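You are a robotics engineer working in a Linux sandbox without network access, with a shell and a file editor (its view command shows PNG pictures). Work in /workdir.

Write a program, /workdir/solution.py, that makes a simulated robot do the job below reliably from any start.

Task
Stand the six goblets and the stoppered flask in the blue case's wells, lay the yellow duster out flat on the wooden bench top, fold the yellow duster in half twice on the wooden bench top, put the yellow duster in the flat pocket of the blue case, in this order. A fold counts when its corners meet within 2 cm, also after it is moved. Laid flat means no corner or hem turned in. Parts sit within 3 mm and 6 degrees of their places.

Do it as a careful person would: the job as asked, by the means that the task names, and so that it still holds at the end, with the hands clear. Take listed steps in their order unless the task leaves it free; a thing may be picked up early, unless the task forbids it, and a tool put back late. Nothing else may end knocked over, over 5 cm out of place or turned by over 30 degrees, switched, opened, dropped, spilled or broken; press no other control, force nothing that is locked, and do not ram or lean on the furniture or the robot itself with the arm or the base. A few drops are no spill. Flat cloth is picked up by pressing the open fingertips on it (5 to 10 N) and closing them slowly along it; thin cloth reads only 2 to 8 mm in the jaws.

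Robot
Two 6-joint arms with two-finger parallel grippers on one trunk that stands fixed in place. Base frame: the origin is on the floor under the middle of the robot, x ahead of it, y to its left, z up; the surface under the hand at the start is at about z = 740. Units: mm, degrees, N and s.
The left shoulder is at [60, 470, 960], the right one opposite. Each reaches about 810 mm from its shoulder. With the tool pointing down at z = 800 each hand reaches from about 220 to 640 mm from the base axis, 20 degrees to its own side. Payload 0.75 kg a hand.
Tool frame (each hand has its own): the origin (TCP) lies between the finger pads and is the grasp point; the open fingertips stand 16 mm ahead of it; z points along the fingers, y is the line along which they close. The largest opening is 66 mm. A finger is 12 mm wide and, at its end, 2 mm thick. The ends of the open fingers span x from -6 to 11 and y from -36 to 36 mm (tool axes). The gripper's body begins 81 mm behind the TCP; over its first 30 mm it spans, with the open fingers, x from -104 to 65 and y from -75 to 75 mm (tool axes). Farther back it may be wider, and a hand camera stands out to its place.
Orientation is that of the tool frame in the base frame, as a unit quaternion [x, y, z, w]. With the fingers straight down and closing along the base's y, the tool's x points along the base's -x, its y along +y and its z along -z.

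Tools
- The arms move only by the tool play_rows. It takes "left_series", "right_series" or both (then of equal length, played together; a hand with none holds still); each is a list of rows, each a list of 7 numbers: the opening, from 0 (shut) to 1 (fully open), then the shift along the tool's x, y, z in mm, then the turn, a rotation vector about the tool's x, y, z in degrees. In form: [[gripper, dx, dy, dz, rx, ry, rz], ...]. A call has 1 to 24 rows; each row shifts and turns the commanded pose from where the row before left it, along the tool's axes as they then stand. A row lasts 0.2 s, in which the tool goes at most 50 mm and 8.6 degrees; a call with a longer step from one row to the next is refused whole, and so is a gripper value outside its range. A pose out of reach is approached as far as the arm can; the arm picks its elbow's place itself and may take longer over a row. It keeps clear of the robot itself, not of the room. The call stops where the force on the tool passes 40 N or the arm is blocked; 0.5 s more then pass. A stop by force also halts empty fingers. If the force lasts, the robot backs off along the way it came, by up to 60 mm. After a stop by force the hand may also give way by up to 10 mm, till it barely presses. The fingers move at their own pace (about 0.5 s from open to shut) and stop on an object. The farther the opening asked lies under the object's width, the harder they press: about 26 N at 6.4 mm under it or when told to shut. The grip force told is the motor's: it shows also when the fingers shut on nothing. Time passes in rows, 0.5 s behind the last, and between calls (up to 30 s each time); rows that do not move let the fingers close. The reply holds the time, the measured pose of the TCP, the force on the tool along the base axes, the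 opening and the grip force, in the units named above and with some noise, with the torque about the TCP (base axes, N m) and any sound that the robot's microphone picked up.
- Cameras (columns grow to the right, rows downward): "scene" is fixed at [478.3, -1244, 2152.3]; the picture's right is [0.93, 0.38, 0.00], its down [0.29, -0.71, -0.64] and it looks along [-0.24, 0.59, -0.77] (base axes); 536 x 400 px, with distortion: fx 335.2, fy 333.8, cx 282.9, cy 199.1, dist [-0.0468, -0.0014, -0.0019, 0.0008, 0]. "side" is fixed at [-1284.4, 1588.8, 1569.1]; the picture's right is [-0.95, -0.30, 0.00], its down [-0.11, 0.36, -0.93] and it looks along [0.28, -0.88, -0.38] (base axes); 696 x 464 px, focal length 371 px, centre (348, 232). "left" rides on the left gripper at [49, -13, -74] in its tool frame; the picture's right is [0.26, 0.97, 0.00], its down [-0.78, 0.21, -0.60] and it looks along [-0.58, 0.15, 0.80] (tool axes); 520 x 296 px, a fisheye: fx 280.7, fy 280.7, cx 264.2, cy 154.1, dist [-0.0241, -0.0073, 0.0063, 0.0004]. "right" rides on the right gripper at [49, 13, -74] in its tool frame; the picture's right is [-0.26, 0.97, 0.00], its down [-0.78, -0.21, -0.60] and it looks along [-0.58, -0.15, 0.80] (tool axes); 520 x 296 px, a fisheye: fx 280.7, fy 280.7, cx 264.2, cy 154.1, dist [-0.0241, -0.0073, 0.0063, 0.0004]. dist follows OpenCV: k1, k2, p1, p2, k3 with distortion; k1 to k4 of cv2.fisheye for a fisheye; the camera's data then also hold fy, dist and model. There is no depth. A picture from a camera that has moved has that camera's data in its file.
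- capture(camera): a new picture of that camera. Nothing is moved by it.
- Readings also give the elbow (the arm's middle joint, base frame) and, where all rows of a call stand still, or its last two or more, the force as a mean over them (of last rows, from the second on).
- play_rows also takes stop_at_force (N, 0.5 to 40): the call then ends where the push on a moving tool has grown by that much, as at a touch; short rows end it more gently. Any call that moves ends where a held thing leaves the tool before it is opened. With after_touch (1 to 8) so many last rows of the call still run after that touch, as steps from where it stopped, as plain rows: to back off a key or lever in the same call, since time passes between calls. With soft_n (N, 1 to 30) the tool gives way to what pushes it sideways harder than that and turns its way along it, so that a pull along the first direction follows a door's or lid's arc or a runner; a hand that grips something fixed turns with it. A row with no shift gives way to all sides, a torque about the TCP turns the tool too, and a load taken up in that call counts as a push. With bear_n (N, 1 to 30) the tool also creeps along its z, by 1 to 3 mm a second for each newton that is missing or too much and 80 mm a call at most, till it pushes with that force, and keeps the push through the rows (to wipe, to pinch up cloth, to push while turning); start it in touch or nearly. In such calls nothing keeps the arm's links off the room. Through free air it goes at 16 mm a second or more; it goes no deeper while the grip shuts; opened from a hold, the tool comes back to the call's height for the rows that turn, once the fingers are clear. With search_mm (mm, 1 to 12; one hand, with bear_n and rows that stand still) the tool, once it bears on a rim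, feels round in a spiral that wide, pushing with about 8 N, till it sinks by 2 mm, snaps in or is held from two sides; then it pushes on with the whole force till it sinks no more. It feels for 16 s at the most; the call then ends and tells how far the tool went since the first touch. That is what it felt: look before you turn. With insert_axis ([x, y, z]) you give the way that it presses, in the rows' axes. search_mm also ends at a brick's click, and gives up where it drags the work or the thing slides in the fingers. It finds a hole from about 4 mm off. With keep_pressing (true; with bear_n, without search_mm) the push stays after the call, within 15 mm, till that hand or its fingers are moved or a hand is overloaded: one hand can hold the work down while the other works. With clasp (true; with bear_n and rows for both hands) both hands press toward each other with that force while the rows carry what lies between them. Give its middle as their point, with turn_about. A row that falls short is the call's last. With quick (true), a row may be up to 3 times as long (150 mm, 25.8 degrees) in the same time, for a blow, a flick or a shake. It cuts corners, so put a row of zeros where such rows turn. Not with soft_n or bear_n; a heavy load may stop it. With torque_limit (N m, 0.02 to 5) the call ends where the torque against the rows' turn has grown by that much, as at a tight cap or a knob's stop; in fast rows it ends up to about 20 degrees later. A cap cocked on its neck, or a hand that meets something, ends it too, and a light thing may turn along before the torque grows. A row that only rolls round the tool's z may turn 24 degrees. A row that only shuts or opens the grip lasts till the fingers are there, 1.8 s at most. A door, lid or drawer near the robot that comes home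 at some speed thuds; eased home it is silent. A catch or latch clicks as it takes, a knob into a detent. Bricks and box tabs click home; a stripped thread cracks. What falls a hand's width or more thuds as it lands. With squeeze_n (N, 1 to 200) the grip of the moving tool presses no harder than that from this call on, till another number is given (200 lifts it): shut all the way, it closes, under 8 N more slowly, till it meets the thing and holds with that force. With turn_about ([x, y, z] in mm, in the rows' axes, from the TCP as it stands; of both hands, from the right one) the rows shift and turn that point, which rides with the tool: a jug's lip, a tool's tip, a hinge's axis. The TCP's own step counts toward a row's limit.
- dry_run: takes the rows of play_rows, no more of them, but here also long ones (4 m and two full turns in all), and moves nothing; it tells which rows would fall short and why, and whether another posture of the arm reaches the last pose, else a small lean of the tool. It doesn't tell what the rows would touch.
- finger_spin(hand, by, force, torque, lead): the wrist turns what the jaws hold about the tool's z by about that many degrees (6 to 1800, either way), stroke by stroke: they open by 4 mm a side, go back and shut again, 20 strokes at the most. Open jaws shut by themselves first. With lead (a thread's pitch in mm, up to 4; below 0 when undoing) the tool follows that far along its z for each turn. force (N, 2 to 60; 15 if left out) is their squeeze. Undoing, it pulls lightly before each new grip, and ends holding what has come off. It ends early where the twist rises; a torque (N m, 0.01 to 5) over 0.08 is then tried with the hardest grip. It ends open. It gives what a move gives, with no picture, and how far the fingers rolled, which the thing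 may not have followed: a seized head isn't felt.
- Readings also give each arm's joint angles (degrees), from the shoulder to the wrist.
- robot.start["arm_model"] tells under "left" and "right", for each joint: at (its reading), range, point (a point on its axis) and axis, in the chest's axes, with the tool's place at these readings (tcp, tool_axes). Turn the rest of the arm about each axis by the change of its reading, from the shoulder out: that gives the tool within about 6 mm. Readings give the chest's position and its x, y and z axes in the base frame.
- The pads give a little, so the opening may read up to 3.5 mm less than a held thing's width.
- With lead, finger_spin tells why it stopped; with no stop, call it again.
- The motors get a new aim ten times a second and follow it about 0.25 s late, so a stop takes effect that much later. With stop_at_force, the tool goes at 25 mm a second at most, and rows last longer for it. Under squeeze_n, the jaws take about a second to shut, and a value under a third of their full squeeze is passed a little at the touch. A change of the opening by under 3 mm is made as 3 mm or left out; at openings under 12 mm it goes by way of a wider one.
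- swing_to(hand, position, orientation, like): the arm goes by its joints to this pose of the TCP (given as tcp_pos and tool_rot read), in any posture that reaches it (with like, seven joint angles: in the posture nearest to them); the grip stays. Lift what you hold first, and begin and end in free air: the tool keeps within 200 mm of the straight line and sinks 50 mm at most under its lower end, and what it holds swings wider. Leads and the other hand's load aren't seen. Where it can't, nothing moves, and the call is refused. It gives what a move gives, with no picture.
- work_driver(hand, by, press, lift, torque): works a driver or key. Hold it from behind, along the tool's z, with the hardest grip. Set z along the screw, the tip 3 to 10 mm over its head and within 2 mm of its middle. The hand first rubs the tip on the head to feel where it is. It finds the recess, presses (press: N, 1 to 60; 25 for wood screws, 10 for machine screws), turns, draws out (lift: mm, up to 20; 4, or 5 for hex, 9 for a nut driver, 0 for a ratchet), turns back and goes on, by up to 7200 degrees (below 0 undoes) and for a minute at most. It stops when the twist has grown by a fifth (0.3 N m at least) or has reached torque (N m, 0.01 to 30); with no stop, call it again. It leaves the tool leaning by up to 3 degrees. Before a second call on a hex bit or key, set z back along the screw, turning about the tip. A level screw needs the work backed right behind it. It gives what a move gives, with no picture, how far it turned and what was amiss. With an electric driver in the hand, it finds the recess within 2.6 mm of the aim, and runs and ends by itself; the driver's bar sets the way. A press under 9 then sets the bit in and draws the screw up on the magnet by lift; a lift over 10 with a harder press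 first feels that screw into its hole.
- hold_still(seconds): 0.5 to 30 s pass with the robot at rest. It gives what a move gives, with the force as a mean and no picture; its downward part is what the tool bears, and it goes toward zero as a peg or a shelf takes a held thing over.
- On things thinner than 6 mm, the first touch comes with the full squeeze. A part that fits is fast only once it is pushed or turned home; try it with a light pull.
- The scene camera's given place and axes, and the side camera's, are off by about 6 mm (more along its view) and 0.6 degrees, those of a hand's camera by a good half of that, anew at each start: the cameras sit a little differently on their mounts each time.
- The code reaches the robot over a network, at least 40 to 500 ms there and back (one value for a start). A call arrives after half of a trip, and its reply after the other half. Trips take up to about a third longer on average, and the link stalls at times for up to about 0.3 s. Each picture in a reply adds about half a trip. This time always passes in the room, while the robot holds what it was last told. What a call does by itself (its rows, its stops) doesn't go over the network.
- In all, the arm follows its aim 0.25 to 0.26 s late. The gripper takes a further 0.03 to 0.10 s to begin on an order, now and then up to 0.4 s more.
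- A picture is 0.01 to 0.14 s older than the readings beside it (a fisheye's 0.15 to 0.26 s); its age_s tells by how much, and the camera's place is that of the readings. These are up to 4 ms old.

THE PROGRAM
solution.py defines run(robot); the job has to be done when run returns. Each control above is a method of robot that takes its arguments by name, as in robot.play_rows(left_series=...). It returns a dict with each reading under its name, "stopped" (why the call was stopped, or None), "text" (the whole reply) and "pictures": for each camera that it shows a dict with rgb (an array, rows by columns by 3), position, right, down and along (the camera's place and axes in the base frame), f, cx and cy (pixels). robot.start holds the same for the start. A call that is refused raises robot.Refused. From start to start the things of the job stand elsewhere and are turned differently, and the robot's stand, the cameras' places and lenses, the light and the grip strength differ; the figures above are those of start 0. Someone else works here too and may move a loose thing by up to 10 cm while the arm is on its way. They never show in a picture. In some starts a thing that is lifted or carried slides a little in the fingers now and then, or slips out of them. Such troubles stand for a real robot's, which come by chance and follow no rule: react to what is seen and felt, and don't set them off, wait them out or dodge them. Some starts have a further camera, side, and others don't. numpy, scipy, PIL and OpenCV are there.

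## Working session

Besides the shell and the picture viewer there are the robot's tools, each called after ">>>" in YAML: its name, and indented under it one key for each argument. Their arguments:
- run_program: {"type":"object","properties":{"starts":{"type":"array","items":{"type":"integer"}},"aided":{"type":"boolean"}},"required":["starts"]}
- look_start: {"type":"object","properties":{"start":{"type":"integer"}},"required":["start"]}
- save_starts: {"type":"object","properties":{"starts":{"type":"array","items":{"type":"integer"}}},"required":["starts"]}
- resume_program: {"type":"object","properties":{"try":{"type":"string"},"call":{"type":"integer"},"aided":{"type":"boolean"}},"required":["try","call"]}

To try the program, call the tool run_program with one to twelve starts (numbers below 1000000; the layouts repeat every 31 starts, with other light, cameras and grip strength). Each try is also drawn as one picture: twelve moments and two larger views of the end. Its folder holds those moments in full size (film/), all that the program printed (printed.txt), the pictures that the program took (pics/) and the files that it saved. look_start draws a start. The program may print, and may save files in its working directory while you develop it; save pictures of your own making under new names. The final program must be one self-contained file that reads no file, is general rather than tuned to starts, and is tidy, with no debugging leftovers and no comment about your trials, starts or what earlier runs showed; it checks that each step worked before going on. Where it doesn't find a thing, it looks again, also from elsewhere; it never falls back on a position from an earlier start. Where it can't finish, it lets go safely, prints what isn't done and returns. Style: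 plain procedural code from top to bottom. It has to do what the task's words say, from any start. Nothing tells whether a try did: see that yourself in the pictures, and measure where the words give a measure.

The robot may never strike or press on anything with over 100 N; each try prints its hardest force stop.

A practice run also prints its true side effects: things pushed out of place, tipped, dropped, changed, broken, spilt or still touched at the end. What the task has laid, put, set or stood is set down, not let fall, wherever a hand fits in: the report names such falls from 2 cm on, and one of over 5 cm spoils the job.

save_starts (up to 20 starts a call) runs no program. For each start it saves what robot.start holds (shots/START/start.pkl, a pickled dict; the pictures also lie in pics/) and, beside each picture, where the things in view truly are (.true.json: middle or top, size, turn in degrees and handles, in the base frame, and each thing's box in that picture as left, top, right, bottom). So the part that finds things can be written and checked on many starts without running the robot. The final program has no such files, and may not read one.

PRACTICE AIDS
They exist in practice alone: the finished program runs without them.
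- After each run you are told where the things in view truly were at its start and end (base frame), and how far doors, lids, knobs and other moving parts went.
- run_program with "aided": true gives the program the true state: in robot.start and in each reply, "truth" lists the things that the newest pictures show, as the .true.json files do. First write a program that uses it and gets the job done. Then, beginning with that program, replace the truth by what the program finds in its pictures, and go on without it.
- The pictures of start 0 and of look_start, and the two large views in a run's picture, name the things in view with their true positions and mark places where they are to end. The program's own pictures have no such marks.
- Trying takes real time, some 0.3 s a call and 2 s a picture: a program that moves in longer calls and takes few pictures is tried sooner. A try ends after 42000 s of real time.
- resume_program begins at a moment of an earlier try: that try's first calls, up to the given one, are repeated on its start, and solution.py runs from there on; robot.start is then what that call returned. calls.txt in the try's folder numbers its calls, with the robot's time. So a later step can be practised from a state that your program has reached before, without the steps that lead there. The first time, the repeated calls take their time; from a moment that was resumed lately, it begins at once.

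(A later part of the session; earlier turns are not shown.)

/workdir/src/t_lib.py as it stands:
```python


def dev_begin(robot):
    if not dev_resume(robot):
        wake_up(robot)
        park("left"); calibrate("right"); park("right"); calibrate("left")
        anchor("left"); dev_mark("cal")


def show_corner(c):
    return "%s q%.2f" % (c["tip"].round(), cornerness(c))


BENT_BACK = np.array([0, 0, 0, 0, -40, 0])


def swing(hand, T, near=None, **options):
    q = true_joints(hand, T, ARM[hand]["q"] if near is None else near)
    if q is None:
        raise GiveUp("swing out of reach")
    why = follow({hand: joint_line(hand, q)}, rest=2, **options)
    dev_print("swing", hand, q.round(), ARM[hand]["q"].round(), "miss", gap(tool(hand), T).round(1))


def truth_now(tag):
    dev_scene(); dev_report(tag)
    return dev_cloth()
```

```bash
cd /workdir && wc -l src/*.py && cat src/h_set.py
```

```text
   419 src/a_core.py
   340 src/b_see.py
    70 src/c_room.py
   155 src/d_cloth_see.py
   302 src/e_cloth.py
    85 src/f_fold.py
   299 src/g_set_see.py
   356 src/h_set.py
    32 src/t_air1.py
    53 src/t_air2.py
    76 src/t_air3.py
    43 src/t_air4.py
     8 src/t_cloth1.py
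    38 src/t_crease.py
    16 src/t_drag.py
    11 src/t_fold1.py
    28 src/t_fold2.py
    36 src/t_gob1.py
    42 src/t_gob2.py
    27 src/t_lib.py
    18 src/t_look.py
    12 src/t_measure.py
    22 src/t_roll.py
     5 src/t_set.py
    35 src/t_step.py
    37 src/t_views.py
    35 src/x0.py
   129 src/z_dev.py
  2729 total


# ---------------------------------------------------------------- moving the goblets, the flask and its stopper

# For each kind: heights at which it is held, the point of the fingers that holds it, the opening before and after.
HOLDS = dict(goblet=((47, 52), (3, 0, 0), 54, 42), flask=((104,), (3, 0, 2), 50, 38), stopper=((19,), (4, 0, 11), 42, 32))
RODS = dict(goblet=[(0, 60, 17)], flask=[(0, 66, 25.5), (66, 107, 12.5)], stopper=[(0, 24, 11), (24, 39, 6)])
# A thing's way down to its place: aside, above, lean. The low edge of its foot enters a well first and finds the wall.
STRAIGHT = [(0, height, 0) for height in (26, 20, 15, 11, 8, 5, 2, 0, -2)]
WAYS_IN = dict(
    goblet=[(4.5, 30, 16), (4.5, 23, 16), (4.5, 17, 16), (4.5, 13, 16), (4.5, 10.5, 16), (3, 9.5, 16), (1, 8.5, 16),
            (-1, 7, 16), (-1.5, 5, 13), (-1, 3, 9), (-0.5, 1.5, 5), (0, -0.5, 2), (0, -2, 0)],
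    flask=[(4, 30, 9), (4, 23, 9), (4, 17, 9), (4, 13, 9), (4, 10.5, 9), (2.5, 9.5, 9), (1, 9, 9),
           (-0.5, 8, 8), (-1.5, 6.5, 6), (-1, 4.5, 3), (-0.5, 2, 1), (0, 0, 0), (0, -2, 0)],
    stopper=STRAIGHT)
ANY_TURN = range(-180, 180, 12)
USUAL = np.array([0, 0, 0, 0, 90, 0])


def rods_of(things):
    return [(carry(thing["T"], a * UP), carry(thing["T"], b * UP), radius)
            for thing in things for a, b, radius in RODS[thing["kind"]]]


def rods_about(things, but=None):
    """What stands in the way: the stopper's block and these things."""
    block = carry(WORLD["board"], [*BLOCK, BOARD])
    return [(block, block + 14 * UP, 19)] + rods_of([thing for thing in things if thing is not but])


def is_upright(T):
    return T[2, 2] > 0.9


def tidied(T):
    """The same pose of a thing; if it lies, with its y axis level."""
    return T if is_upright(T) else pose(T[:3, 3], turn(2, heading(T[:3, 2])) @ turn(1, np.degrees(np.arccos(T[2, 2]))))


def skin(kind):
    """Points on a thing, in its own frame."""
    ring = np.array([toward(a) for a in range(0, 360, 30)])
    return np.vstack([h * UP + r * ring for h, r, _ in SHAPES[kind][1::2]])


def room_for(points, rods):
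    return min(rod_distance(points, *rod).min() for rod in rods)


def grips_on(thing):
    """Ways to hold a thing: poses of the tool in its frame."""
    heights, pad = HOLDS[thing["kind"]][:2]
    angles = [(0, tilt) for tilt in range(0, 51, 5)]
    if not is_upright(thing["T"]):
        angles = [(yaw, tilt) for yaw in (0, 180) for tilt in range(-130, 131, 5)
                  if (thing["T"][:3, :3] @ aimed(yaw, tilt))[2, 2] < -0.6]
    return [pose(height * UP - aimed(*both) @ pad, aimed(*both)) for height in heights for both in angles]


def backed_off(T):
    """The pose from which the hand looks at what it is about to take at T."""
    return shifted(T, 22 * UP - 38 * T[:3, 2])


def ease(T):
    """From 0 down: how much the right arm is cramped or twisted at T."""
    if not reachable("right", T):
        return -np.inf
    q = true_joints("right", T, USUAL)
    wrist = T[:3, 3] - LINKS[5, 2] * T[:3, 2] - shoulder("right")
    return -max(250 - length(wrist[:2]), 0) / 15 - abs(q[3]) / 60 - abs(q[5]) / 60 - max(30 - q[4], 0) / 4


def best_turn(T, grip, turns, width, rods):
    """For a thing at T that may be turned on the spot: the merit of the best pose of the tool, and that pose."""
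    best = (-np.inf, None)
    for angle in turns:
        at = nudged(T, np.r_[0, 0, 0, angle * (T[:3, 2] if is_upright(T) else UP)]) @ grip
        poses = backed_off(at), shifted(at, 35 * UP), shifted(at, 5 * toward(bearing("right", at[:3, 3])) - 4 * UP)
        if ease(at) + 12 > best[0] and all(reachable("right", P) for P in poses):
            room = clearance("right", at, width, rods)
            if room > 2 and min(clearance("right", P, width, rods) for P in poses[:2]) > 3:
                best = max(best, (min(room, 12) + ease(at), at), key=lambda entry: entry[0])
    return best


def plan_transfer(candidates, goal, things):
    """Which of these things to bring to the goal, and how: (thing, grip, tool's pose to take it, its pose at the goal)."""
    best, placings = (-np.inf, None), {}
    for thing in candidates:
        _, _, before, after = HOLDS[thing["kind"]]
        rods = rods_about(things, thing)
        if room_for(carry(goal, skin(thing["kind"]))[-24:], rods) < 0:
            continue
        for grip in grips_on(thing):
            if grip.tobytes() not in placings:
                placings[grip.tobytes()] = best_turn(goal, grip, ANY_TURN, after, rods)
            merit, leave = placings[grip.tobytes()]
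            merit -= 5 * (1 + grip[2, 2]) + length((thing["T"] - goal)[:2, 3]) / 200 + 20 * (thing["share"] < 0.5)
            if merit + 12 > best[0]:
                more, at = best_turn(thing["T"], grip, ANY_TURN if is_upright(thing["T"]) else [0], before, rods)
                if merit + more > best[0]:
                    best = (merit + more, (thing, grip, at, leave @ inverse(grip)))
    dev_print("plan", round(best[0], 1), best[1] and [best[1][0]["kind"]] + [(T[:3, 3].round(), round(heading(T[:2, 1]) - 90), round(np.degrees(np.arccos(-T[2, 2])))) for T in (best[1][2], best[1][3] @ best[1][1])])  #DEV
    return best[1]


def free_places(kind, things):
    """Poses on free felt for a thing that needs another grip: a goblet standing, the stopper lying level."""
    spots = carry(WORLD["board"], level_grid(-90, 100, -260, -160, BOARD, 30.0).reshape(-1, 3))
    rods = rods_about(things)
    spots = sorted(spots, key=lambda spot: -min(room_for(spot[None] + 10 * UP, rods), 90) + 0.1 * abs(spot[0] - 450))
    return [pose(spot + 11 * UP, turn(1, 90)) @ pose(-19 * UP) if kind == "stopper" else pose(spot) for spot in spots[:4]]


def next_job(things):
    """The next transfer and the thing's way down at its end; None if there is none."""
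    home = {thing["place"]: thing["T"] for thing in things if thing.get("home")}
    goals = [(kind, well_pose(well)) for kind, well in PLACES if well not in home]
    if FLASK_WELL in home and "mouth" not in home:
        goals.append(("stopper", pose(carry(home[FLASK_WELL], PLUGGED[:3, 3]))))
    for kind, goal in goals:
        loose = [dict(thing, T=tidied(thing["T"])) for thing in things if thing["kind"] == kind and not thing.get("home")]
        scene = loose + [thing for thing in things if thing["kind"] != kind or thing.get("home")]
        lying = [thing for thing in loose if not is_upright(thing["T"])]
        for candidates, T, way in [(loose, goal, WAYS_IN[kind])] + [(lying, T, STRAIGHT) for T in free_places(kind, things)]:
            plan = plan_transfer(candidates, T, scene) if candidates else None
            if plan:
                return (*plan, way, [thing for thing in scene if thing is not plan[0]])
    return None


def travel(T, rods, load=None):
    """Bring the right hand to T: up, across and down, as low as it and its load stay clear."""
    anchor("right")
    start, width = tool("right"), max(ARM["right"]["width"], ARM["right"]["grip"])
    goal = true_joints("right", T, USUAL)

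    def room(q):
        P = true_tool("right", q)
        points = carry(P, np.vstack([FINGERTIP] + ([] if load is None else [load])))
        return min(clearance("right", P, width, rods), case_distance(points).min(), points[:, 2].min() - BENCH,
                   room_for(points, rods))

    if goal is None:
        raise GiveUp("a pose of the right hand is out of its reach")
    first_room, last_room = (min(room(q) - 2, 1) for q in (ARM["right"]["q"], goal))
    for height in min(start[2, 3], T[2, 3]) + np.array([0, 20, 35, 50, 65, 80, 100, 125, 150, 180, 220]):
        first, last = (raised("right", P, height - P[2, 3]) if height > P[2, 3] else P for P in (start, T))
        up = joint_path("right", line(start, first, 16))
        down = joint_path("right", [T] + line(T, last, 16), goal)
        if up is None or down is None:
            continue
        across = joint_path("right", line(first, last, 26), up[-1])
        if across is None or np.abs(across[-1] - down[-1]).max() > 1:
            across = joint_line("right", down[-1], up[-1])
        if all(room(q) > least for path, least in ((up[-1:] + across, 7), (up[1:], first_room), (down[2:], last_room))
               for q in path):
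            dev_print("travel at", round(height), "rows", len(up), len(across), len(down))  #DEV
            return follow({"right": up * (first is not start) + across + down[-2::-1] * (last is not T)}, rest=1)
    raise GiveUp("the right hand finds no clear way")


# Where to look: the frame and the spot in it, the camera's heading and its distance.
SET_VIEWS = [("case", 120, 30, 20, 350), ("case", 90, 30, 55, 340), ("board", -30, -290, 30, 370), ("board", 0, -180, -25, 370)]


def survey_set():
    """Look over case and board; returns the things found."""
    views = []
    for frame, x, y, yaw, distance in SET_VIEWS:
        spot = carry(WORLD[frame], [x, y, RIM])
        poses = [viewing_pose("right", spot, yaw, tilt, distance) for tilt in range(-15, 45, 5)]
        T = next((T for T in poses if ease(T) > -4), poses[-1])
        ARM["right"]["grip"] = FULL
        if views:
            go("right", T, rest=2)
        else:
            travel(T, WORLD.get("rods") or rods_about([]))
        views.append(snap("right"))
        views[-1]["tag"] = "set"  #DEV
        if follow_case(views[-1], 2.0 if len(views) == 1 else 0.3) < 40 and len(views) == 1:
            known, seen = WORLD["case"], match_case(views[0])
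            WORLD["case"] = known if seen is None else seen
            if follow_case(views[0], 6.0) < 40:
                WORLD["case"] = known
    things = find_set(views)
    WORLD["rods"] = rods_about(things)
    for view in views: view["things"] = things  #DEV
    return things


def look_closely(thing, at, others):
    """Look at a thing from just before the pose `at`; returns its pose, or None if it is not there."""
    kind = thing["kind"]
    ARM["right"]["grip"] = HOLDS[kind][2]
    travel(backed_off(at), rods_about(others + [thing]))
    play({"right": still_rows("right", 1)})
    view = snap("right")
    eye = view["T"][:3, 3]
    leave_out([view], [other for other in others if length(other["T"][:3, 3] - eye) < length(thing["T"][:3, 3] - eye)])
    if kind == "stopper" and "place" not in thing or not is_upright(thing["T"]):
        T, share = fit_resting([view], kind, carry(thing["T"], (19 if kind == "stopper" else 8) * UP), 7.0)
    else:
        T, share = fit_thing([view], kind, thing["T"], (5, 5, 1, 0.5, 0.5, 0.5), 6.0)
    dev_print("take", kind, T is not None and gap(T, thing["T"]).round(1), round(share, 2)); view["things"] = [dict(kind=kind, T=T)] * (T is not None); view["tag"] = "take"  #DEV
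    return tidied(T) if share > 0.4 else None


def take(kind, T, at, planned):
    """Close the fingers at `at` on the thing at T; returns the pose of the tool in its frame, or None."""
    why = move("right", at, speed=12, rest=1)
    if length(gap(tool("right"), at)[:3]) > 1.5 and not why:
        why = move("right", at, rest=1)
    dev_print(" at", gap(tool("right"), at).round(1))  #DEV
    if why or length(gap(tool("right"), at)[:3]) > 5:
        return None
    held = inverse(tool("right")) @ T
    held[1, 3] -= carry(held, HOLDS[kind][0][0] * UP)[1]
    set_grip("right", 0)
    dev_print(" shut", ARM["right"]["width"], gap(tool("right"), at).round(1))  #DEV
    grip = inverse(held)
    return pose([0, 0, 0], turn(2, heading(planned[:2, 1]) - heading(grip[:2, 1]))) @ grip if holding() else None


def holding():
    return ARM["right"]["width"] > 12


def see_held(load, others):
    """Look at the held thing and note how it lies in the fingers now; returns the picture."""
    view, kind = snap("right"), load["kind"]
    hand = view["T"] @ inverse(mount("right"))
    T, share = fit_thing([view], kind, hand @ inverse(load["grip"]), (2, 2, 3, 4, 4, 1), 5.0)
    if share < 0.4:
        pad = pose(HOLDS[kind][1])
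        slid = [hand @ pad @ pose([0, 0, 0], turn(1, angle)) @ inverse(load["grip"] @ pad) @ pose(down * UP)
                for angle in range(-30, 31, 10) for down in (-6, 0, 6)]
        T, share = max((fit_thing([view], kind, guess, (3, 3, 3, 5, 5, 1), 5.0) for guess in slid), key=lambda fit: fit[1])
    dev_print("held", gap(T, hand @ inverse(load["grip"])).round(1), round(share, 2)); view["things"] = [dict(kind=kind, T=T)]; view["tag"] = "held"  #DEV
    if share > 0.3:
        load["grip"] = inverse(T) @ hand
    leave_out([view], [dict(kind=kind, T=T)])
    view["hidden"] = thing_shadow(view, others + [dict(kind=kind, T=T)]) | finger_shadow(view)
    return view


def way_down(goal, grip, way, side):
    """The tool's poses that lead a held thing to its goal, leaning toward `side` on the way."""
    return [pose(goal[:3, 3] - aside * toward(side) + height * UP, spin(lean * toward(side + 90)) @ goal[:3, :3]) @ grip
            for aside, height, lean in way]


def best_side(kind, goal, grip, way, rods):
    """The side toward which a thing leans best; if all is equal, toward the camera."""
    def merit(side):
        poses = way_down(goal, grip, way, side)[:8:3]
        room = min(min(clearance("right", P, HOLDS[kind][3] - 8, rods), room_for(carry(P @ inverse(grip), skin(kind)), rods))
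                   for P in poses)
        return min(room, 10) + min(ease(P) for P in poses) + 2 * toward(side) @ (goal @ grip)[:3, 0]
    return max(range(0, 360, 15), key=merit)


def goal_in_view(view, goal, others):
    """Where a goal in a well or in the flask's mouth lies for the arm, as a picture from above it shows."""
    if goal[2, 3] > RIM:
        flask = next(other["T"] for other in others if other["kind"] == "flask")
        T, share = fit_thing([view], "flask", flask, (2, 2, 1, 0.5, 0.5, 0.5), 4.0)
        dev_print(" flask", gap(T, flask).round(1), round(share, 2)); view["things"].append(dict(kind="flask", T=T))  #DEV
        return carry(T, PLUGGED[:3, 3]) if share > 0.3 else goal[:3, 3]
    modelled, case = view["T"], WORLD["case"]
    follow_case(view, 1.0)
    goal[:] = WORLD["case"] @ inverse(case) @ goal
    view["seen"] = view["T"]; seen = view["T"]; view["T"] = modelled; return carry(modelled @ inverse(seen), goal[:3, 3])  #DEV
    return carry(modelled @ inverse(view["T"]), goal[:3, 3])


def put_down(load, goal, way, others):
    """Bring the held thing to its goal and let go of it there; it stays in the hand if it will not go down."""
    kind, rods = load["kind"], rods_about(others)
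    side = best_side(kind, goal, load["grip"], way, rods)
    travel(way_down(goal, load["grip"], way, side)[0], rods, carry(inverse(load["grip"]), skin(kind)))
    for along, across in ((0, 0), (0, 0), (-1.5, 0), (0, 2), (0, -2), (2, 0)):
        if not holding():
            return
        view = see_held(load, others)
        spot = goal_in_view(view, goal, others) if goal[2, 3] > BOARD + 13 else goal[:3, 3]
        poses = way_down(pose(spot + turn(2, side) @ [along, across, 0], goal[:3, :3]), load["grip"], way, side)
        dev_print(" side", side, "aim", (spot - goal[:3, 3]).round(1), along, across)  #DEV
        why = trace("right", poses, rest=1)
        above = (tool("right") @ inverse(load["grip"]))[2, 3] - spot[2]
        dev_print(" down", ((tool("right") @ inverse(load["grip"]))[:3, 3] - spot) @ turn(2, side), ARM["right"]["force"], ARM["right"]["width"])  #DEV
        if above < 3.5 and not why:
            load.clear()
            set_grip("right", HOLDS[kind][3])
            WORLD["rods"] = rods + rods_of([dict(kind=kind, T=goal)])
            return
        if why:
            move("right", raised("right", tool("right"), 12))
            anchor("right")
        move("right", poses[0], speed=8, rest=1)
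        if above > 15:
            return


def set_aside(load, others):
    """Put a held thing that did not go into its place down on free felt."""
    for spot in free_places(load["kind"], others):
        _, leave = best_turn(spot, load["grip"], ANY_TURN, HOLDS[load["kind"]][3], rods_about(others))
        if leave is not None:
            return put_down(load, leave @ inverse(load["grip"]), STRAIGHT, others)


def back_off():
    """Draw the right hand out from what it has put down or missed."""
    T = tool("right")
    move("right", backed_off(T) if reachable("right", backed_off(T)) else raised("right", T, 50), speed=14)


def transfer(thing, planned, at, goal, way, others):
    """Take a thing and put it down at its goal. Returns the things anew if it lay otherwise than planned."""
    kind, load = thing["kind"], {}
    T = look_closely(thing, at, others)
    if T is None:
        WORLD["misses"].append(middle_of(kind, thing["T"]))
        return None
    if T[:3, 2] @ thing["T"][:3, 2] < 0.97:
        return others + [dict(thing, T=T, share=1.0)]
    grip = take(kind, T, shifted(at, T[:3, 3] - thing["T"][:3, 3]) if is_upright(T) else T @ planned, planned)
    if grip is not None:
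        load.update(kind=kind, grip=grip)
        try:
            put_down(load, goal, way, others)
        except GiveUp as trouble:
            dev_print("trouble", trouble)  #DEV
            print("The %s did not go into its place: %s." % (kind, trouble))
        if load and holding():
            set_aside(load, others)
        if load and holding():
            raise GiveUp("the %s in the right hand cannot be put down" % kind)
    if grip is None or load:
        set_grip("right", HOLDS[kind][2])
    back_off()
    return None


def stand_set():
    """Stand the goblets and the flask in their wells and the stopper in the flask."""
    things = survey_set()
    for _ in range(14):
        dev_mark("set%d" % _)  #DEV
        job = next_job(things)
        if job is None:
            break
        things = transfer(*job) or survey_set()
    dev_print("END", [(t["kind"], t.get("home")) for t in things])  #DEV
```

```bash
cd /workdir && cat src/g_set_see.py && cat src/t_set.py && cat src/z_dev.py && cat build.sh
```

```text
# ---------------------------------------------------------------- seeing the goblets, the flask and its stopper

# Each thing's outline from foot to top: height, radius, and 1 where the band from there on is brass.
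SHAPES = dict(
    goblet=np.array([(0, 0, 1), (0, 14.9, 1), (3.5, 14.9, 1), (6.5, 7.5, 1), (10, 4.2, 1), (14, 3.8, 1), (20, 5, 1),
                     (23, 4.2, 1), (27, 7.5, 0), (29.5, 12, 0), (35, 15.2, 0), (45, 16.4, 0), (60, 16.9, 1), (60, 0, 1)]),
    flask=np.array([(0, 0, 0), (0, 22.5, 0), (20, 24.3, 0), (40, 25.4, 0), (50, 24.5, 0), (58, 22, 0), (65, 18, 0),
                    (72, 13, 0), (78, 10.3, 0), (90, 9.6, 0), (102, 10, 1), (104, 12.3, 1), (107, 12.3, 1), (107, 0, 1)]),
    stopper=np.array([(0, 0, 1), (0, 5.3, 1), (3, 6.6, 1), (12, 6.7, 1), (12, 11, 1), (23, 11, 1), (24.5, 6.5, 1),
                      (27, 4.8, 1), (31, 5.6, 1), (35, 3.8, 1), (39.3, 0, 1)]))
HEIGHT = {kind: shape[-1, 0] for kind, shape in SHAPES.items()}
RADIUS = {kind: shape[:, 1].max() for kind, shape in SHAPES.items()}
WELL_FLOOR = 768.0
BLOCK = (115, -243)              # the stopper's wooden block, in the board's frame


def brassiness(view):
    """1 where a pixel shows brass or a glint on it, else 0; nan where the fingers may be."""
    if "brass" not in view:
        r, g, b = np.moveaxis(cv2.GaussianBlur(view["image"], (0, 0), 0.6) + 6, -1, 0)
        golden = np.clip((np.log(g / b) - 0.5 * np.log(r / g) - 0.31) / 0.25, 0, 1) * np.clip((r - 62) / 25, 0, 1)
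        _, labels, sizes, _ = cv2.connectedComponentsWithStats(np.uint8((b > 160) & (b > 0.87 * np.maximum(r, g))))
        paper = grown((sizes[labels, 4] > 900) & (labels > 0), 1)
        glint = np.clip((g - 172) / 20, 0, 1) * np.clip((1.16 - r / g) / 0.04, 0, 1) * ~paper
        view["brass"] = np.where(finger_shadow(view), np.nan, np.maximum(golden, glint) * (r > 0.95 * g)).astype(np.float32)
    return view["brass"]


def paint(mask, view, points):
    """Mark what a convex body covers in a picture."""
    pixels = np.clip(project(view, points), -2000, 2000)
    cv2.fillConvexPoly(mask, cv2.convexHull(np.rint(pixels).astype(np.int32)), 1)


def finger_shadow(view):
    mask = np.zeros(view["rgb"].shape[:2], np.uint8)
    if view["width"] < FULL - 3:
        points = finger_points(view["width"])
        for side in (points[:, 1] > 0, points[:, 1] < 0):
            paint(mask, view, carry(view["T"] @ inverse(mount(view["hand"])), points[side]))
    return grown(mask, 3) | ARM[view["hand"]]["fingers"]


def thing_shadow(view, things):
    """The pixels that these things cover."""
    mask = np.zeros(view["rgb"].shape[:2], np.uint8)
    ring = np.array([toward(a) for a in range(0, 360, 20)])
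    for thing in things:
        rings = [carry(thing["T"], h * UP + (r + 1.5) * ring) for h, r, _ in SHAPES[thing["kind"]]]
        for lower, upper in zip(rings, rings[1:]):
            paint(mask, view, np.vstack([lower, upper]))
    return grown(mask, 2)


def thing_edges(kind, eye):
    """A thing's outline and mouth as seen from `eye` (its own frame): points, tangents, normals, brass or not."""
    h, r, brass = SHAPES[kind].T
    dh, dr, off, side = np.diff(h), np.diff(r), np.hypot(eye[0], eye[1]) + 1e-6, np.arctan2(eye[1], eye[0])
    found = []
    for i in range(len(dh)):
        steps = int(np.hypot(dh[i], dr[i]) / 2 + 1)
        for t in (np.arange(steps) + 0.5) / steps if dh[i] > 0 else ():
            hi, ri = h[i] + t * dh[i], r[i] + t * dr[i]
            cosine = (ri + dr[i] / dh[i] * (eye[2] - hi)) / off
            if abs(cosine) < 1:
                found += [(hi, ri, s * np.arccos(cosine), dr[i], 0, dh[i], brass[i]) for s in (-1, 1)]
        if i and dh[i - 1] * dr[i] < dr[i - 1] * dh[i]:
            angles = np.linspace(0, 2 * np.pi, int(np.pi * r[i]), endpoint=False)
            below, above = (dh[k] * (off * np.cos(angles) - r[i]) > dr[k] * (eye[2] - h[i]) for k in (i - 1, i))
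            edge = (below != above) | (above & (brass[i] > brass[i - 1]))
            found += [(h[i], r[i], a, 0, 1, 0, brass[i] if up else brass[i - 1]) for a, up in zip(angles[edge], above[edge])]
    hi, ri, angle, outward, round_, upward, golden = np.array(found).T
    normals = np.stack([np.cos(angle + side), np.sin(angle + side), 0 * angle], 1)
    points = ri[:, None] * normals + hi[:, None] * UP
    tangents = unit(outward[:, None] * normals + round_[:, None] * np.cross(UP, normals) + upward[:, None] * UP)
    reach = np.r_[-np.arange(1, 45, 1.5), np.arange(1, 45, 1.5)]
    ray = (points + 0.7 * normals)[:, None] + reach[:, None] * unit(eye - points)[:, None]
    hit = np.hypot(ray[..., 0], ray[..., 1]) < np.interp(ray[..., 2], h, r, left=-1, right=-1)
    alike = brass[np.clip(np.searchsorted(h, ray[..., 2]) - 1, 0, None)] == golden[:, None]
    first_behind = np.argmax(hit & (reach < 0), axis=1)
    rows = np.arange(len(points))
    seen = ~np.any(hit & (reach > 0), axis=1) & ~(hit & alike)[rows, first_behind]
    return points[seen], tangents[seen], normals[seen], golden[seen] > 0


def sunken(points, eye):
    """Which points in a well are hidden by its edge."""
    p, e = (carry(inverse(WORLD["case"]), v) for v in (points, eye))
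    top = p + (e - p) * ((INSERT - p[:, 2]) / (e[2] - p[:, 2]))[:, None]
    outside = (np.linalg.norm(top[:, None, :2] - WELLS[:, :2], axis=-1) - WELLS[:, 2]).min(1)
    return (p[:, 2] < INSERT + 1) & (p[:, 0] > 30) & (np.abs(p[:, 1]) < 96) & (outside > -1.5)


def edges_in_view(view, kind, T):
    """A thing's edge points (its own frame), their pixels, their normals in the picture, and which are brass."""
    camera = inverse(T) @ view["T"]
    edges = thing_edges(kind, camera[:3, 3])
    hidden = sunken(carry(T, edges[0]), view["T"][:3, 3])
    points, tangents, normals, golden = (column[~hidden] for column in edges)
    return (points, *edge_normals(view, camera, points, tangents, normals), golden)


def pixels_a_mm(view, point):
    return view["f"] / length(view["T"][:3, 3] - point)


def find_thing_edges(view, kind, T, reach):
    """Look for a thing's edges within `reach` mm: points, where they show, normals, weights; how many should show."""
    points, at, n, golden = edges_in_view(view, kind, T)
    brass = brassiness(view)
    use = ~np.isnan(sample(brass, at + 2 * n, np.nan) + sample(brass, at - 2 * n, np.nan))
    points, at, n, golden = points[use], at[use], n[use], golden[use]
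    if not len(points):
        return points, at, n, np.zeros(0), 0
    reach = np.ceil(max(reach * pixels_a_mm(view, middle_of(kind, T)), 2))
    offsets = np.arange(-reach - 2, reach + 2.1, 0.5)
    colours = profiles(view["image"], at, n, offsets)
    gold = np.nan_to_num(profiles(brass, at, n, offsets), nan=0.5)
    slope, true_slope = (2 * np.linalg.norm(gaussian_filter1d(c, 1.3, axis=1, order=1), axis=-1)[:, 4:-4]
                         for c in (colours, colours ** 2))
    inner, outer = colours[:, :-8].max(-1), colours[:, 8:].max(-1)
    likely = np.where(golden[:, None], np.maximum(gold[:, :-8], gold[:, 2:-6]) - gold[:, 8:] - 0.3,
                      np.clip((outer - inner) / 30, 0, 0.7) * (inner < 125) * (gold[:, :-8] < 0.5))
    shift, merit = best_steps(true_slope, np.sqrt(slope) * np.maximum(likely, 0), offsets[4:-4])
    good = merit > 0.5
    return points[good], (at + shift[:, None] * n)[good], n[good], np.where(golden, 1.0, 0.3)[good], np.where(golden, 1.0, 0.3).sum()


def middle_of(kind, T):
    return carry(T, HEIGHT[kind] / 2 * UP)


def fit_thing(views, kind, guess, spread, reach=4.0):
    """Fit a thing's pose to its edges, within `spread` (mm, degrees) of a guess; with the share of edges that fit."""
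    centre = pose(HEIGHT[kind] / 2 * UP)
    prior, M, share = np.diag(np.asarray(spread, float) ** -2), guess @ centre, 0.0
    for within in [mm for mm in (reach, reach / 2) if mm > 1.6] + [1.5, 1.0]:
        edges = [(view, *find_thing_edges(view, kind, M @ inverse(centre), within)) for view in views]
        expected = sum(edge[-1] for edge in edges)
        edges = [(view, points - centre[:3, 3], *rest) for view, points, *rest in edges if len(points)]
        if expected < 12 or not edges:
            return guess, 0.0

        def misses(pose_):
            return np.concatenate([((found - project(view, carry(pose_, points))) * n).sum(1) / pixels_a_mm(view, M[:3, 3])
                                   for view, points, found, n, _, _ in edges])

        weights = np.concatenate([edge[4] for edge in edges])
        pixel = np.concatenate([np.full(len(points), 1 / pixels_a_mm(view, M[:3, 3])) for view, points, *_ in edges])
        J = np.stack([(misses(M) - misses(nudged(M, 0.01 * e))) / 0.01 for e in np.eye(6)], 1)
        scale = np.maximum(0.25 + 0.3 * pixel, within / 3.5)
        for _ in range(6):
            miss = misses(M)
            w = weights / (1 + (miss / scale) ** 2) / (2 * scale) ** 2
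            M = nudged(M, np.linalg.solve(J.T @ (w[:, None] * J) + prior, J.T @ (w * miss) + prior @ gap(guess @ centre, M)))
        share = float(weights[np.abs(misses(M)) < 0.4 + 0.6 * pixel].sum() / expected)
    return M @ inverse(centre), share


def support(spot):
    """The height of what lies under a spot."""
    x, y, _ = carry(inverse(WORLD["case"]), [spot[0], spot[1], 0])
    if abs(x) < 155 and abs(y) < 100:
        return POCKET if x < 30 else INSERT
    x, y, _ = carry(inverse(WORLD["board"]), [spot[0], spot[1], 0])
    return BOARD if abs(x) < 166 and -294 < y < 108 else BENCH


def standing(spot, level=None):
    return pose([spot[0], spot[1], support(spot) if level is None else level])


UPRIGHT = (5, 5, 0.3, 0.3, 0.3, 0.3)


def brass_spots(views, level, radius):
    """The places on a level where all pictures show a patch of brass that wide, the best first."""
    grid = carry(WORLD["board"], level_grid(-215, 290, -430, 110, level, 2.0))
    seen = np.array([sample(brassiness(view), project(view, grid), np.nan) for view in views])
    total, count = np.nansum(seen, axis=0), np.float32((~np.isnan(seen)).sum(0))
    inner, outer = (cv2.filter2D(total, -1, kernel) / (cv2.filter2D(count, -1, kernel) + 0.3 * kernel.sum())
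                    for kernel in (np.float32(disk(int(r / 2))) for r in (radius, 1.7 * radius)))
    score, spots = inner - outer, []
    while score.max() > 0.12 and len(spots) < 14:
        spots.append(grid[np.unravel_index(score.argmax(), score.shape)])
        score[np.linalg.norm(grid - spots[-1], axis=-1) < 22] = 0
    return spots


def leave_out(views, things):
    """From now on, pay no heed to the pixels of these things in the pictures."""
    for view in views:
        view["brass"] = np.where(thing_shadow(view, things), np.nan, brassiness(view)).astype(np.float32)


def resting_poses(kind, spot):
    """The ways a thing can lie, or the stopper stand, with its brass about a spot."""
    level = support(spot)
    if length((spot - carry(WORLD["board"], [*BLOCK, 0]))[:2]) < 20:
        return [standing(carry(WORLD["board"], [*BLOCK, 0]), level + 2)] * (kind == "stopper")
    rests = dict(goblet=[(88, 8, 15.2)], stopper=[(90, 19, 11), (117, 19, 11)])[kind]
    poses = [pose([spot[0], spot[1], level + height], turn(2, yaw) @ turn(1, tilt)) @ pose(-along * UP)
             for tilt, along, height in rests for yaw in range(0, 360, 15)]
    return poses + [standing(spot)] * (kind == "stopper")


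def match_thing(views, kind, poses, reach=12.0):
    """Of these poses, shifted along the bench, the one whose brass outline suits the pictures best."""
    shifts = level_grid(-reach, reach + 1, -reach, reach + 1, 0, 1.5).reshape(-1, 3)
    best = (0.0, None)
    for T in poses:
        total, count = np.zeros(len(shifts)), np.zeros(len(shifts))
        for view in views:
            _, at, n, golden = edges_in_view(view, kind, T)
            middle = middle_of(kind, T)
            moved = at[golden] + (project(view, middle + shifts) - project(view, middle))[:, None]
            step = max(1.4 * pixels_a_mm(view, middle), 1.5) * n[golden]
            brass = brassiness(view)
            contrast = sample(brass, moved - step, np.nan) - sample(brass, moved + step, np.nan)
            total += np.nansum(contrast, axis=1)
            count += (~np.isnan(contrast)).sum(1)
        score = total / (count + 8)
        best = max(best, (score.max(), shifted(T, shifts[score.argmax()])), key=lambda entry: entry[0])
    return best


def find_standing(views):
    """The goblets and the flask that stand outside the wells."""
    things = []
    for kind, level, radius in (("goblet", BOARD + 56, 16), ("flask", BOARD + 103, 12)):
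        for spot in brass_spots(views, level, radius):
            T, share = fit_thing(views, kind, standing(spot), UPRIGHT, 7.0)
            dev_print(" ", kind, spot.round(), T[:3, 3].round(1), round(share, 2))  #DEV
            if share > 0.33 and all(length((T - other["T"])[:2, 3]) > 25 for other in things):
                things.append(dict(kind=kind, T=T, share=share))
        leave_out(views, things)
    return things


LOOSE = (5, 5, 1.5, 6, 6, 10)


def fit_resting(views, kind, spot, reach=12.0):
    """The pose of a stopper, or of a goblet on its side, about a spot; with the share of its edges that fit."""
    score, T = match_thing(views, kind, resting_poses(kind, spot), reach)
    if T is None:
        return None, 0.0
    T = shifted(T, (support(middle_of(kind, T)) - support(spot)) * UP)
    T, share = fit_thing(views, kind, T, UPRIGHT if T[2, 2] > 0.9 else LOOSE)
    dev_print("  resting", kind, spot.round(), round(score, 2), middle_of(kind, T).round(1), T[:3, 2].round(2).tolist(), round(share, 2))  #DEV
    return T, (share + score) / 2


def find_resting(views, missing):
    """The likeliest of what lies about for the missing kinds; less likely where a close look found nothing."""
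    things = []
    for spot in brass_spots(views, BOARD + 8, 10)[:7]:
        share, kind, T = max(((fit[1], kind, fit[0]) for kind in set(missing) for fit in [fit_resting(views, kind, spot)]),
                             key=lambda entry: entry[0])
        if share > 0.4:
            share -= 0.15 * sum(length(middle_of(kind, T) - miss) < 15 for miss in WORLD["misses"])
            things.append(dict(kind=kind, T=T, share=share))
            leave_out(views, things[-1:])
    things.sort(key=lambda thing: -thing["share"])
    return [thing for kind in set(missing) for thing in [t for t in things if t["kind"] == kind][:missing.count(kind)]]


PLACES = [("goblet", well) for well in GOBLET_WELLS] + [("flask", FLASK_WELL)]
PLUGGED = pose(95 * UP)          # the stopper's pose in the flask's frame


def well_pose(well):
    return pose(carry(WORLD["case"], [*well, WELL_FLOOR]))


def found_at(views, kind, place, T):
    """The thing that stands in a place with the pose T, or on its edge; `home` tells whether it sits right."""
    (low, low_share), (high, high_share) = (fit_thing(views, kind, shifted(T, height * UP), (2, 2, 0.8, 5, 5, 1), 5.0)
                                            for height in (0, 10))
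    off = gap(low @ pose(HEIGHT[kind] / 2 * UP), T @ pose(HEIGHT[kind] / 2 * UP))
    home = low_share > high_share and length(off[:2]) < 3 and length(off[3:5]) < 7
    dev_print("  place", place, "%.2f/%.2f" % (low_share, high_share), low_share > 0.2 and off.round(1), "%.1f,%.0f" % (length(off[:2]), length(off[3:5])))  #DEV
    if max(low_share, high_share) < 0.33:
        return []
    return [dict(kind=kind, T=T if home else low if low_share > high_share else high, share=1.0, place=place, home=home)]


def find_set(views):
    """All things of the set that these pictures show."""
    things = [thing for kind, well in PLACES for thing in found_at(views, kind, well, well_pose(well))]
    for flask in [thing for thing in things if thing["kind"] == "flask"]:
        things += found_at(views, "stopper", "mouth", flask["T"] @ PLUGGED)
    leave_out(views, things)
    things += find_standing(views)
    kinds = [thing["kind"] for thing in things]
    missing = ["goblet"] * (6 - kinds.count("goblet")) + ["stopper"] * (1 - kinds.count("stopper"))
    return things + (find_resting(views, missing) if missing else [])
def main(robot):
    if not dev_resume(robot):
        wake_up(robot)
        park("left"); calibrate("right"); dev_mark("calr")
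    stand_set()


# ---------------------------------------------------------------- development harness
import pickle, time, traceback
DEV = dict(views=[], calls=[], lines=[], n=0)
RESUME = None
np.set_printoptions(linewidth=200, suppress=True, precision=1)


class Spy:
    def __init__(self, robot):
        self._r, self.start, self.Refused = robot, robot.start, robot.Refused
        DEV["truth"] = robot.start.get("truth"); DEV["clock"] = robot.start.get("clock")

    def __getattr__(self, name):
        def call(**k):
            DEV["n"] += 1
            r = getattr(self._r, name)(**k)
            DEV["truth"] = r.get("truth")
            for t in dev_truth("blue presentation case"): WORLD.setdefault("true_case", np.r_[t["centre"][:2], 0])
            DEV["clock"] = r.get("clock", DEV.get("clock"))
            DEV["calls"].append((DEV["n"], name, {a: b for a, b in k.items() if "series" not in a}, r["text"], r.get("truth")))
            return r
        return call


def dev_print(*a):
    DEV["lines"].append("[%d %.0fs] " % (DEV["n"], DEV.get("clock") or 0) + " ".join(str(x) for x in a))


def dev_view(view):
    view["id"] = len(DEV["views"]); view["call"] = DEV["n"]; view["truth"] = DEV.get("truth")
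    view["tools"] = {h: tool(h) for h in ARM}; view["mount"] = mount(view["hand"]); view["case"] = WORLD.get("case")
    DEV["views"].append(view)


def dev_truth(name):
    return [t for t in DEV.get("truth") or [] if t["name"] == name]


def dev_map():
    """truth frame -> program frame"""
    return WORLD["board"] @ pose(-WORLD["true_case"])


def dev_cloth():
    t = dev_truth("yellow duster")
    if not t:
        dev_scene(); t = dev_truth("yellow duster")
    if not t:
        return None
    return carry(dev_map(), t[0]["own_corners"])


def dev_report(tag):
    t = dev_truth("yellow duster")
    if t:
        c = dev_cloth()
        dev_print(tag, "open", t[0]["lies_open"], "top", t[0]["top_z"], "corners", c.round().tolist(),
                  "sides", [round(length(c[i] - c[(i + 1) % 4])) for i in range(4)], {k: v for k, v in t[0].items() if k not in ("name", "centre", "corners", "top_z", "own_corners", "lies_open", "box")})


def dev_mark(name):
    dev_print("MARK", name, "call", DEV["n"])
    pickle.dump((DEV["n"], ARM, {k: v for k, v in WORLD.items() if k not in ("robot", "views")}), open("mark_%s.pkl" % name, "wb"))


def dev_resume(robot):
    if not RESUME:
        return False
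    import base64
    DEV["n"], arm, world = pickle.loads(base64.b64decode(RESUME))
    for h in ARM: ARM[h].update(arm[h])
    WORLD.update(world); WORLD["robot"] = robot; WORLD.setdefault("board", WORLD["case"]); WORLD.setdefault("misses", [])
    if "left_tcp_pos" in robot.start: take_readings(robot.start)
    return True


def dev_scene():
    WORLD["robot"].capture(camera="scene")


def dev_save():
    for v in DEV["views"]:
        for k in [k for k, x in v.items() if k != "rgb" and isinstance(x, np.ndarray) and x.size > 20000]:
            del v[k]
    pickle.dump(dict(views=DEV["views"], calls=DEV["calls"], arm=ARM, world={k: v for k, v in WORLD.items() if k != "robot"},
                     extra=DEV.get("extra"), shown=DEV.get("shown")), open("log.pkl", "wb"))
    open("log.txt", "w").write("\n".join(DEV["lines"]) + "\n")


def run(robot):
    t = time.time()
    try:
        main(Spy(robot))
    except Exception:
        dev_print(traceback.format_exc()); print(traceback.format_exc()[-600:])
    dev_print("real time", round(time.time() - t))
    dev_save()


def dev_draw(shape, flat, views, truth=None, centre=None):
    c = np.rint(centre if centre is not None else (shape["middle"] if shape else np.array([450, 250])))
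    G = level_grid(c[0] - 200, c[0] + 200, c[1] - 200, c[1] + 200, BENCH + 1, 1.0)[::-1, ::-1]
    im = np.zeros((400, 400, 3), np.float32); done = np.zeros((400, 400), bool)
    for v in views:
        v.setdefault("image", v["rgb"].astype(np.float32))
        px = project(v, G); ok = sample((~ARM[v["hand"]]["fingers"]).astype(np.float32), px) > 0.99
        im[ok & ~done] = sample(v["image"], px)[ok & ~done]; done |= ok
    im = im.astype(np.uint8).copy()
    P = lambda p: (int(round(c[1] + 199 - p[1])), int(round(c[0] + 199 - p[0])))
    if shape:
        for p, d in zip(shape["outline"][::3], shape["doubtful"][::3]): cv2.circle(im, P(p), 0, (255, 0, 0) if d else (0, 0, 255), -1)
        for k in shape["corners"]:
            cv2.line(im, P(k["at"]), P(k["at"] + 20 * k["inward"]), (255, 0, 255), 1)
            cv2.putText(im, "%d %.1f %.1f %d/%d" % (k["angle"], k["blunt"], k["rough"], *k["runs"]), (min(max(P(k["at"])[0] - 50, 0), 280), P(k["at"] - 14 * k["inward"])[1] + 4), 0, 0.36, (0, 0, 0), 1, cv2.LINE_AA)
    if truth is not None:
        for i, p in enumerate(truth):
            cv2.circle(im, P(p), 4, (0, 160, 0) if p[2] < 745 else (255, 0, 0), 1); cv2.putText(im, str(i), (P(p)[0] + 4, P(p)[1] - 4), 0, 0.4, (0, 110, 0), 1)
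    return im


def dev_shape(shape, flat, tag="map"):
    views = [v for v in DEV["views"][DEV.get("mapped", 0):] if v["width"] > 60 and v["T"][2, 3] > 950][-5:] if tag == "map" else DEV["views"][-1:]
    DEV["mapped"] = len(DEV["views"])
    t = dev_truth("yellow duster")
    v = DEV["views"][-1]; v["tag"] = tag; v["group"] = [w["id"] for w in views]
    DEV.setdefault("shown", {})[v["id"]] = dev_draw(shape, flat, views, dev_cloth() if t and "true_case" in WORLD else None)
    dev_print(tag, "view", v["id"], "n", len(views), "area", shape and shape["area"], "open", t and t[0]["lies_open"])
#!/bin/bash
# build.sh TESTFILE [MARK.pkl] : development build
cd /workdir; cat src/[a-s]_*.py src/z_dev.py src/t_lib.py src/$1.py > solution.py
if [ -n "$2" ]; then echo "RESUME = '$(base64 -w0 $2)'" >> solution.py; python3 -c "import pickle;print('call',pickle.load(open('$2','rb'))[0])"; fi
python3 -c "import solution"
```

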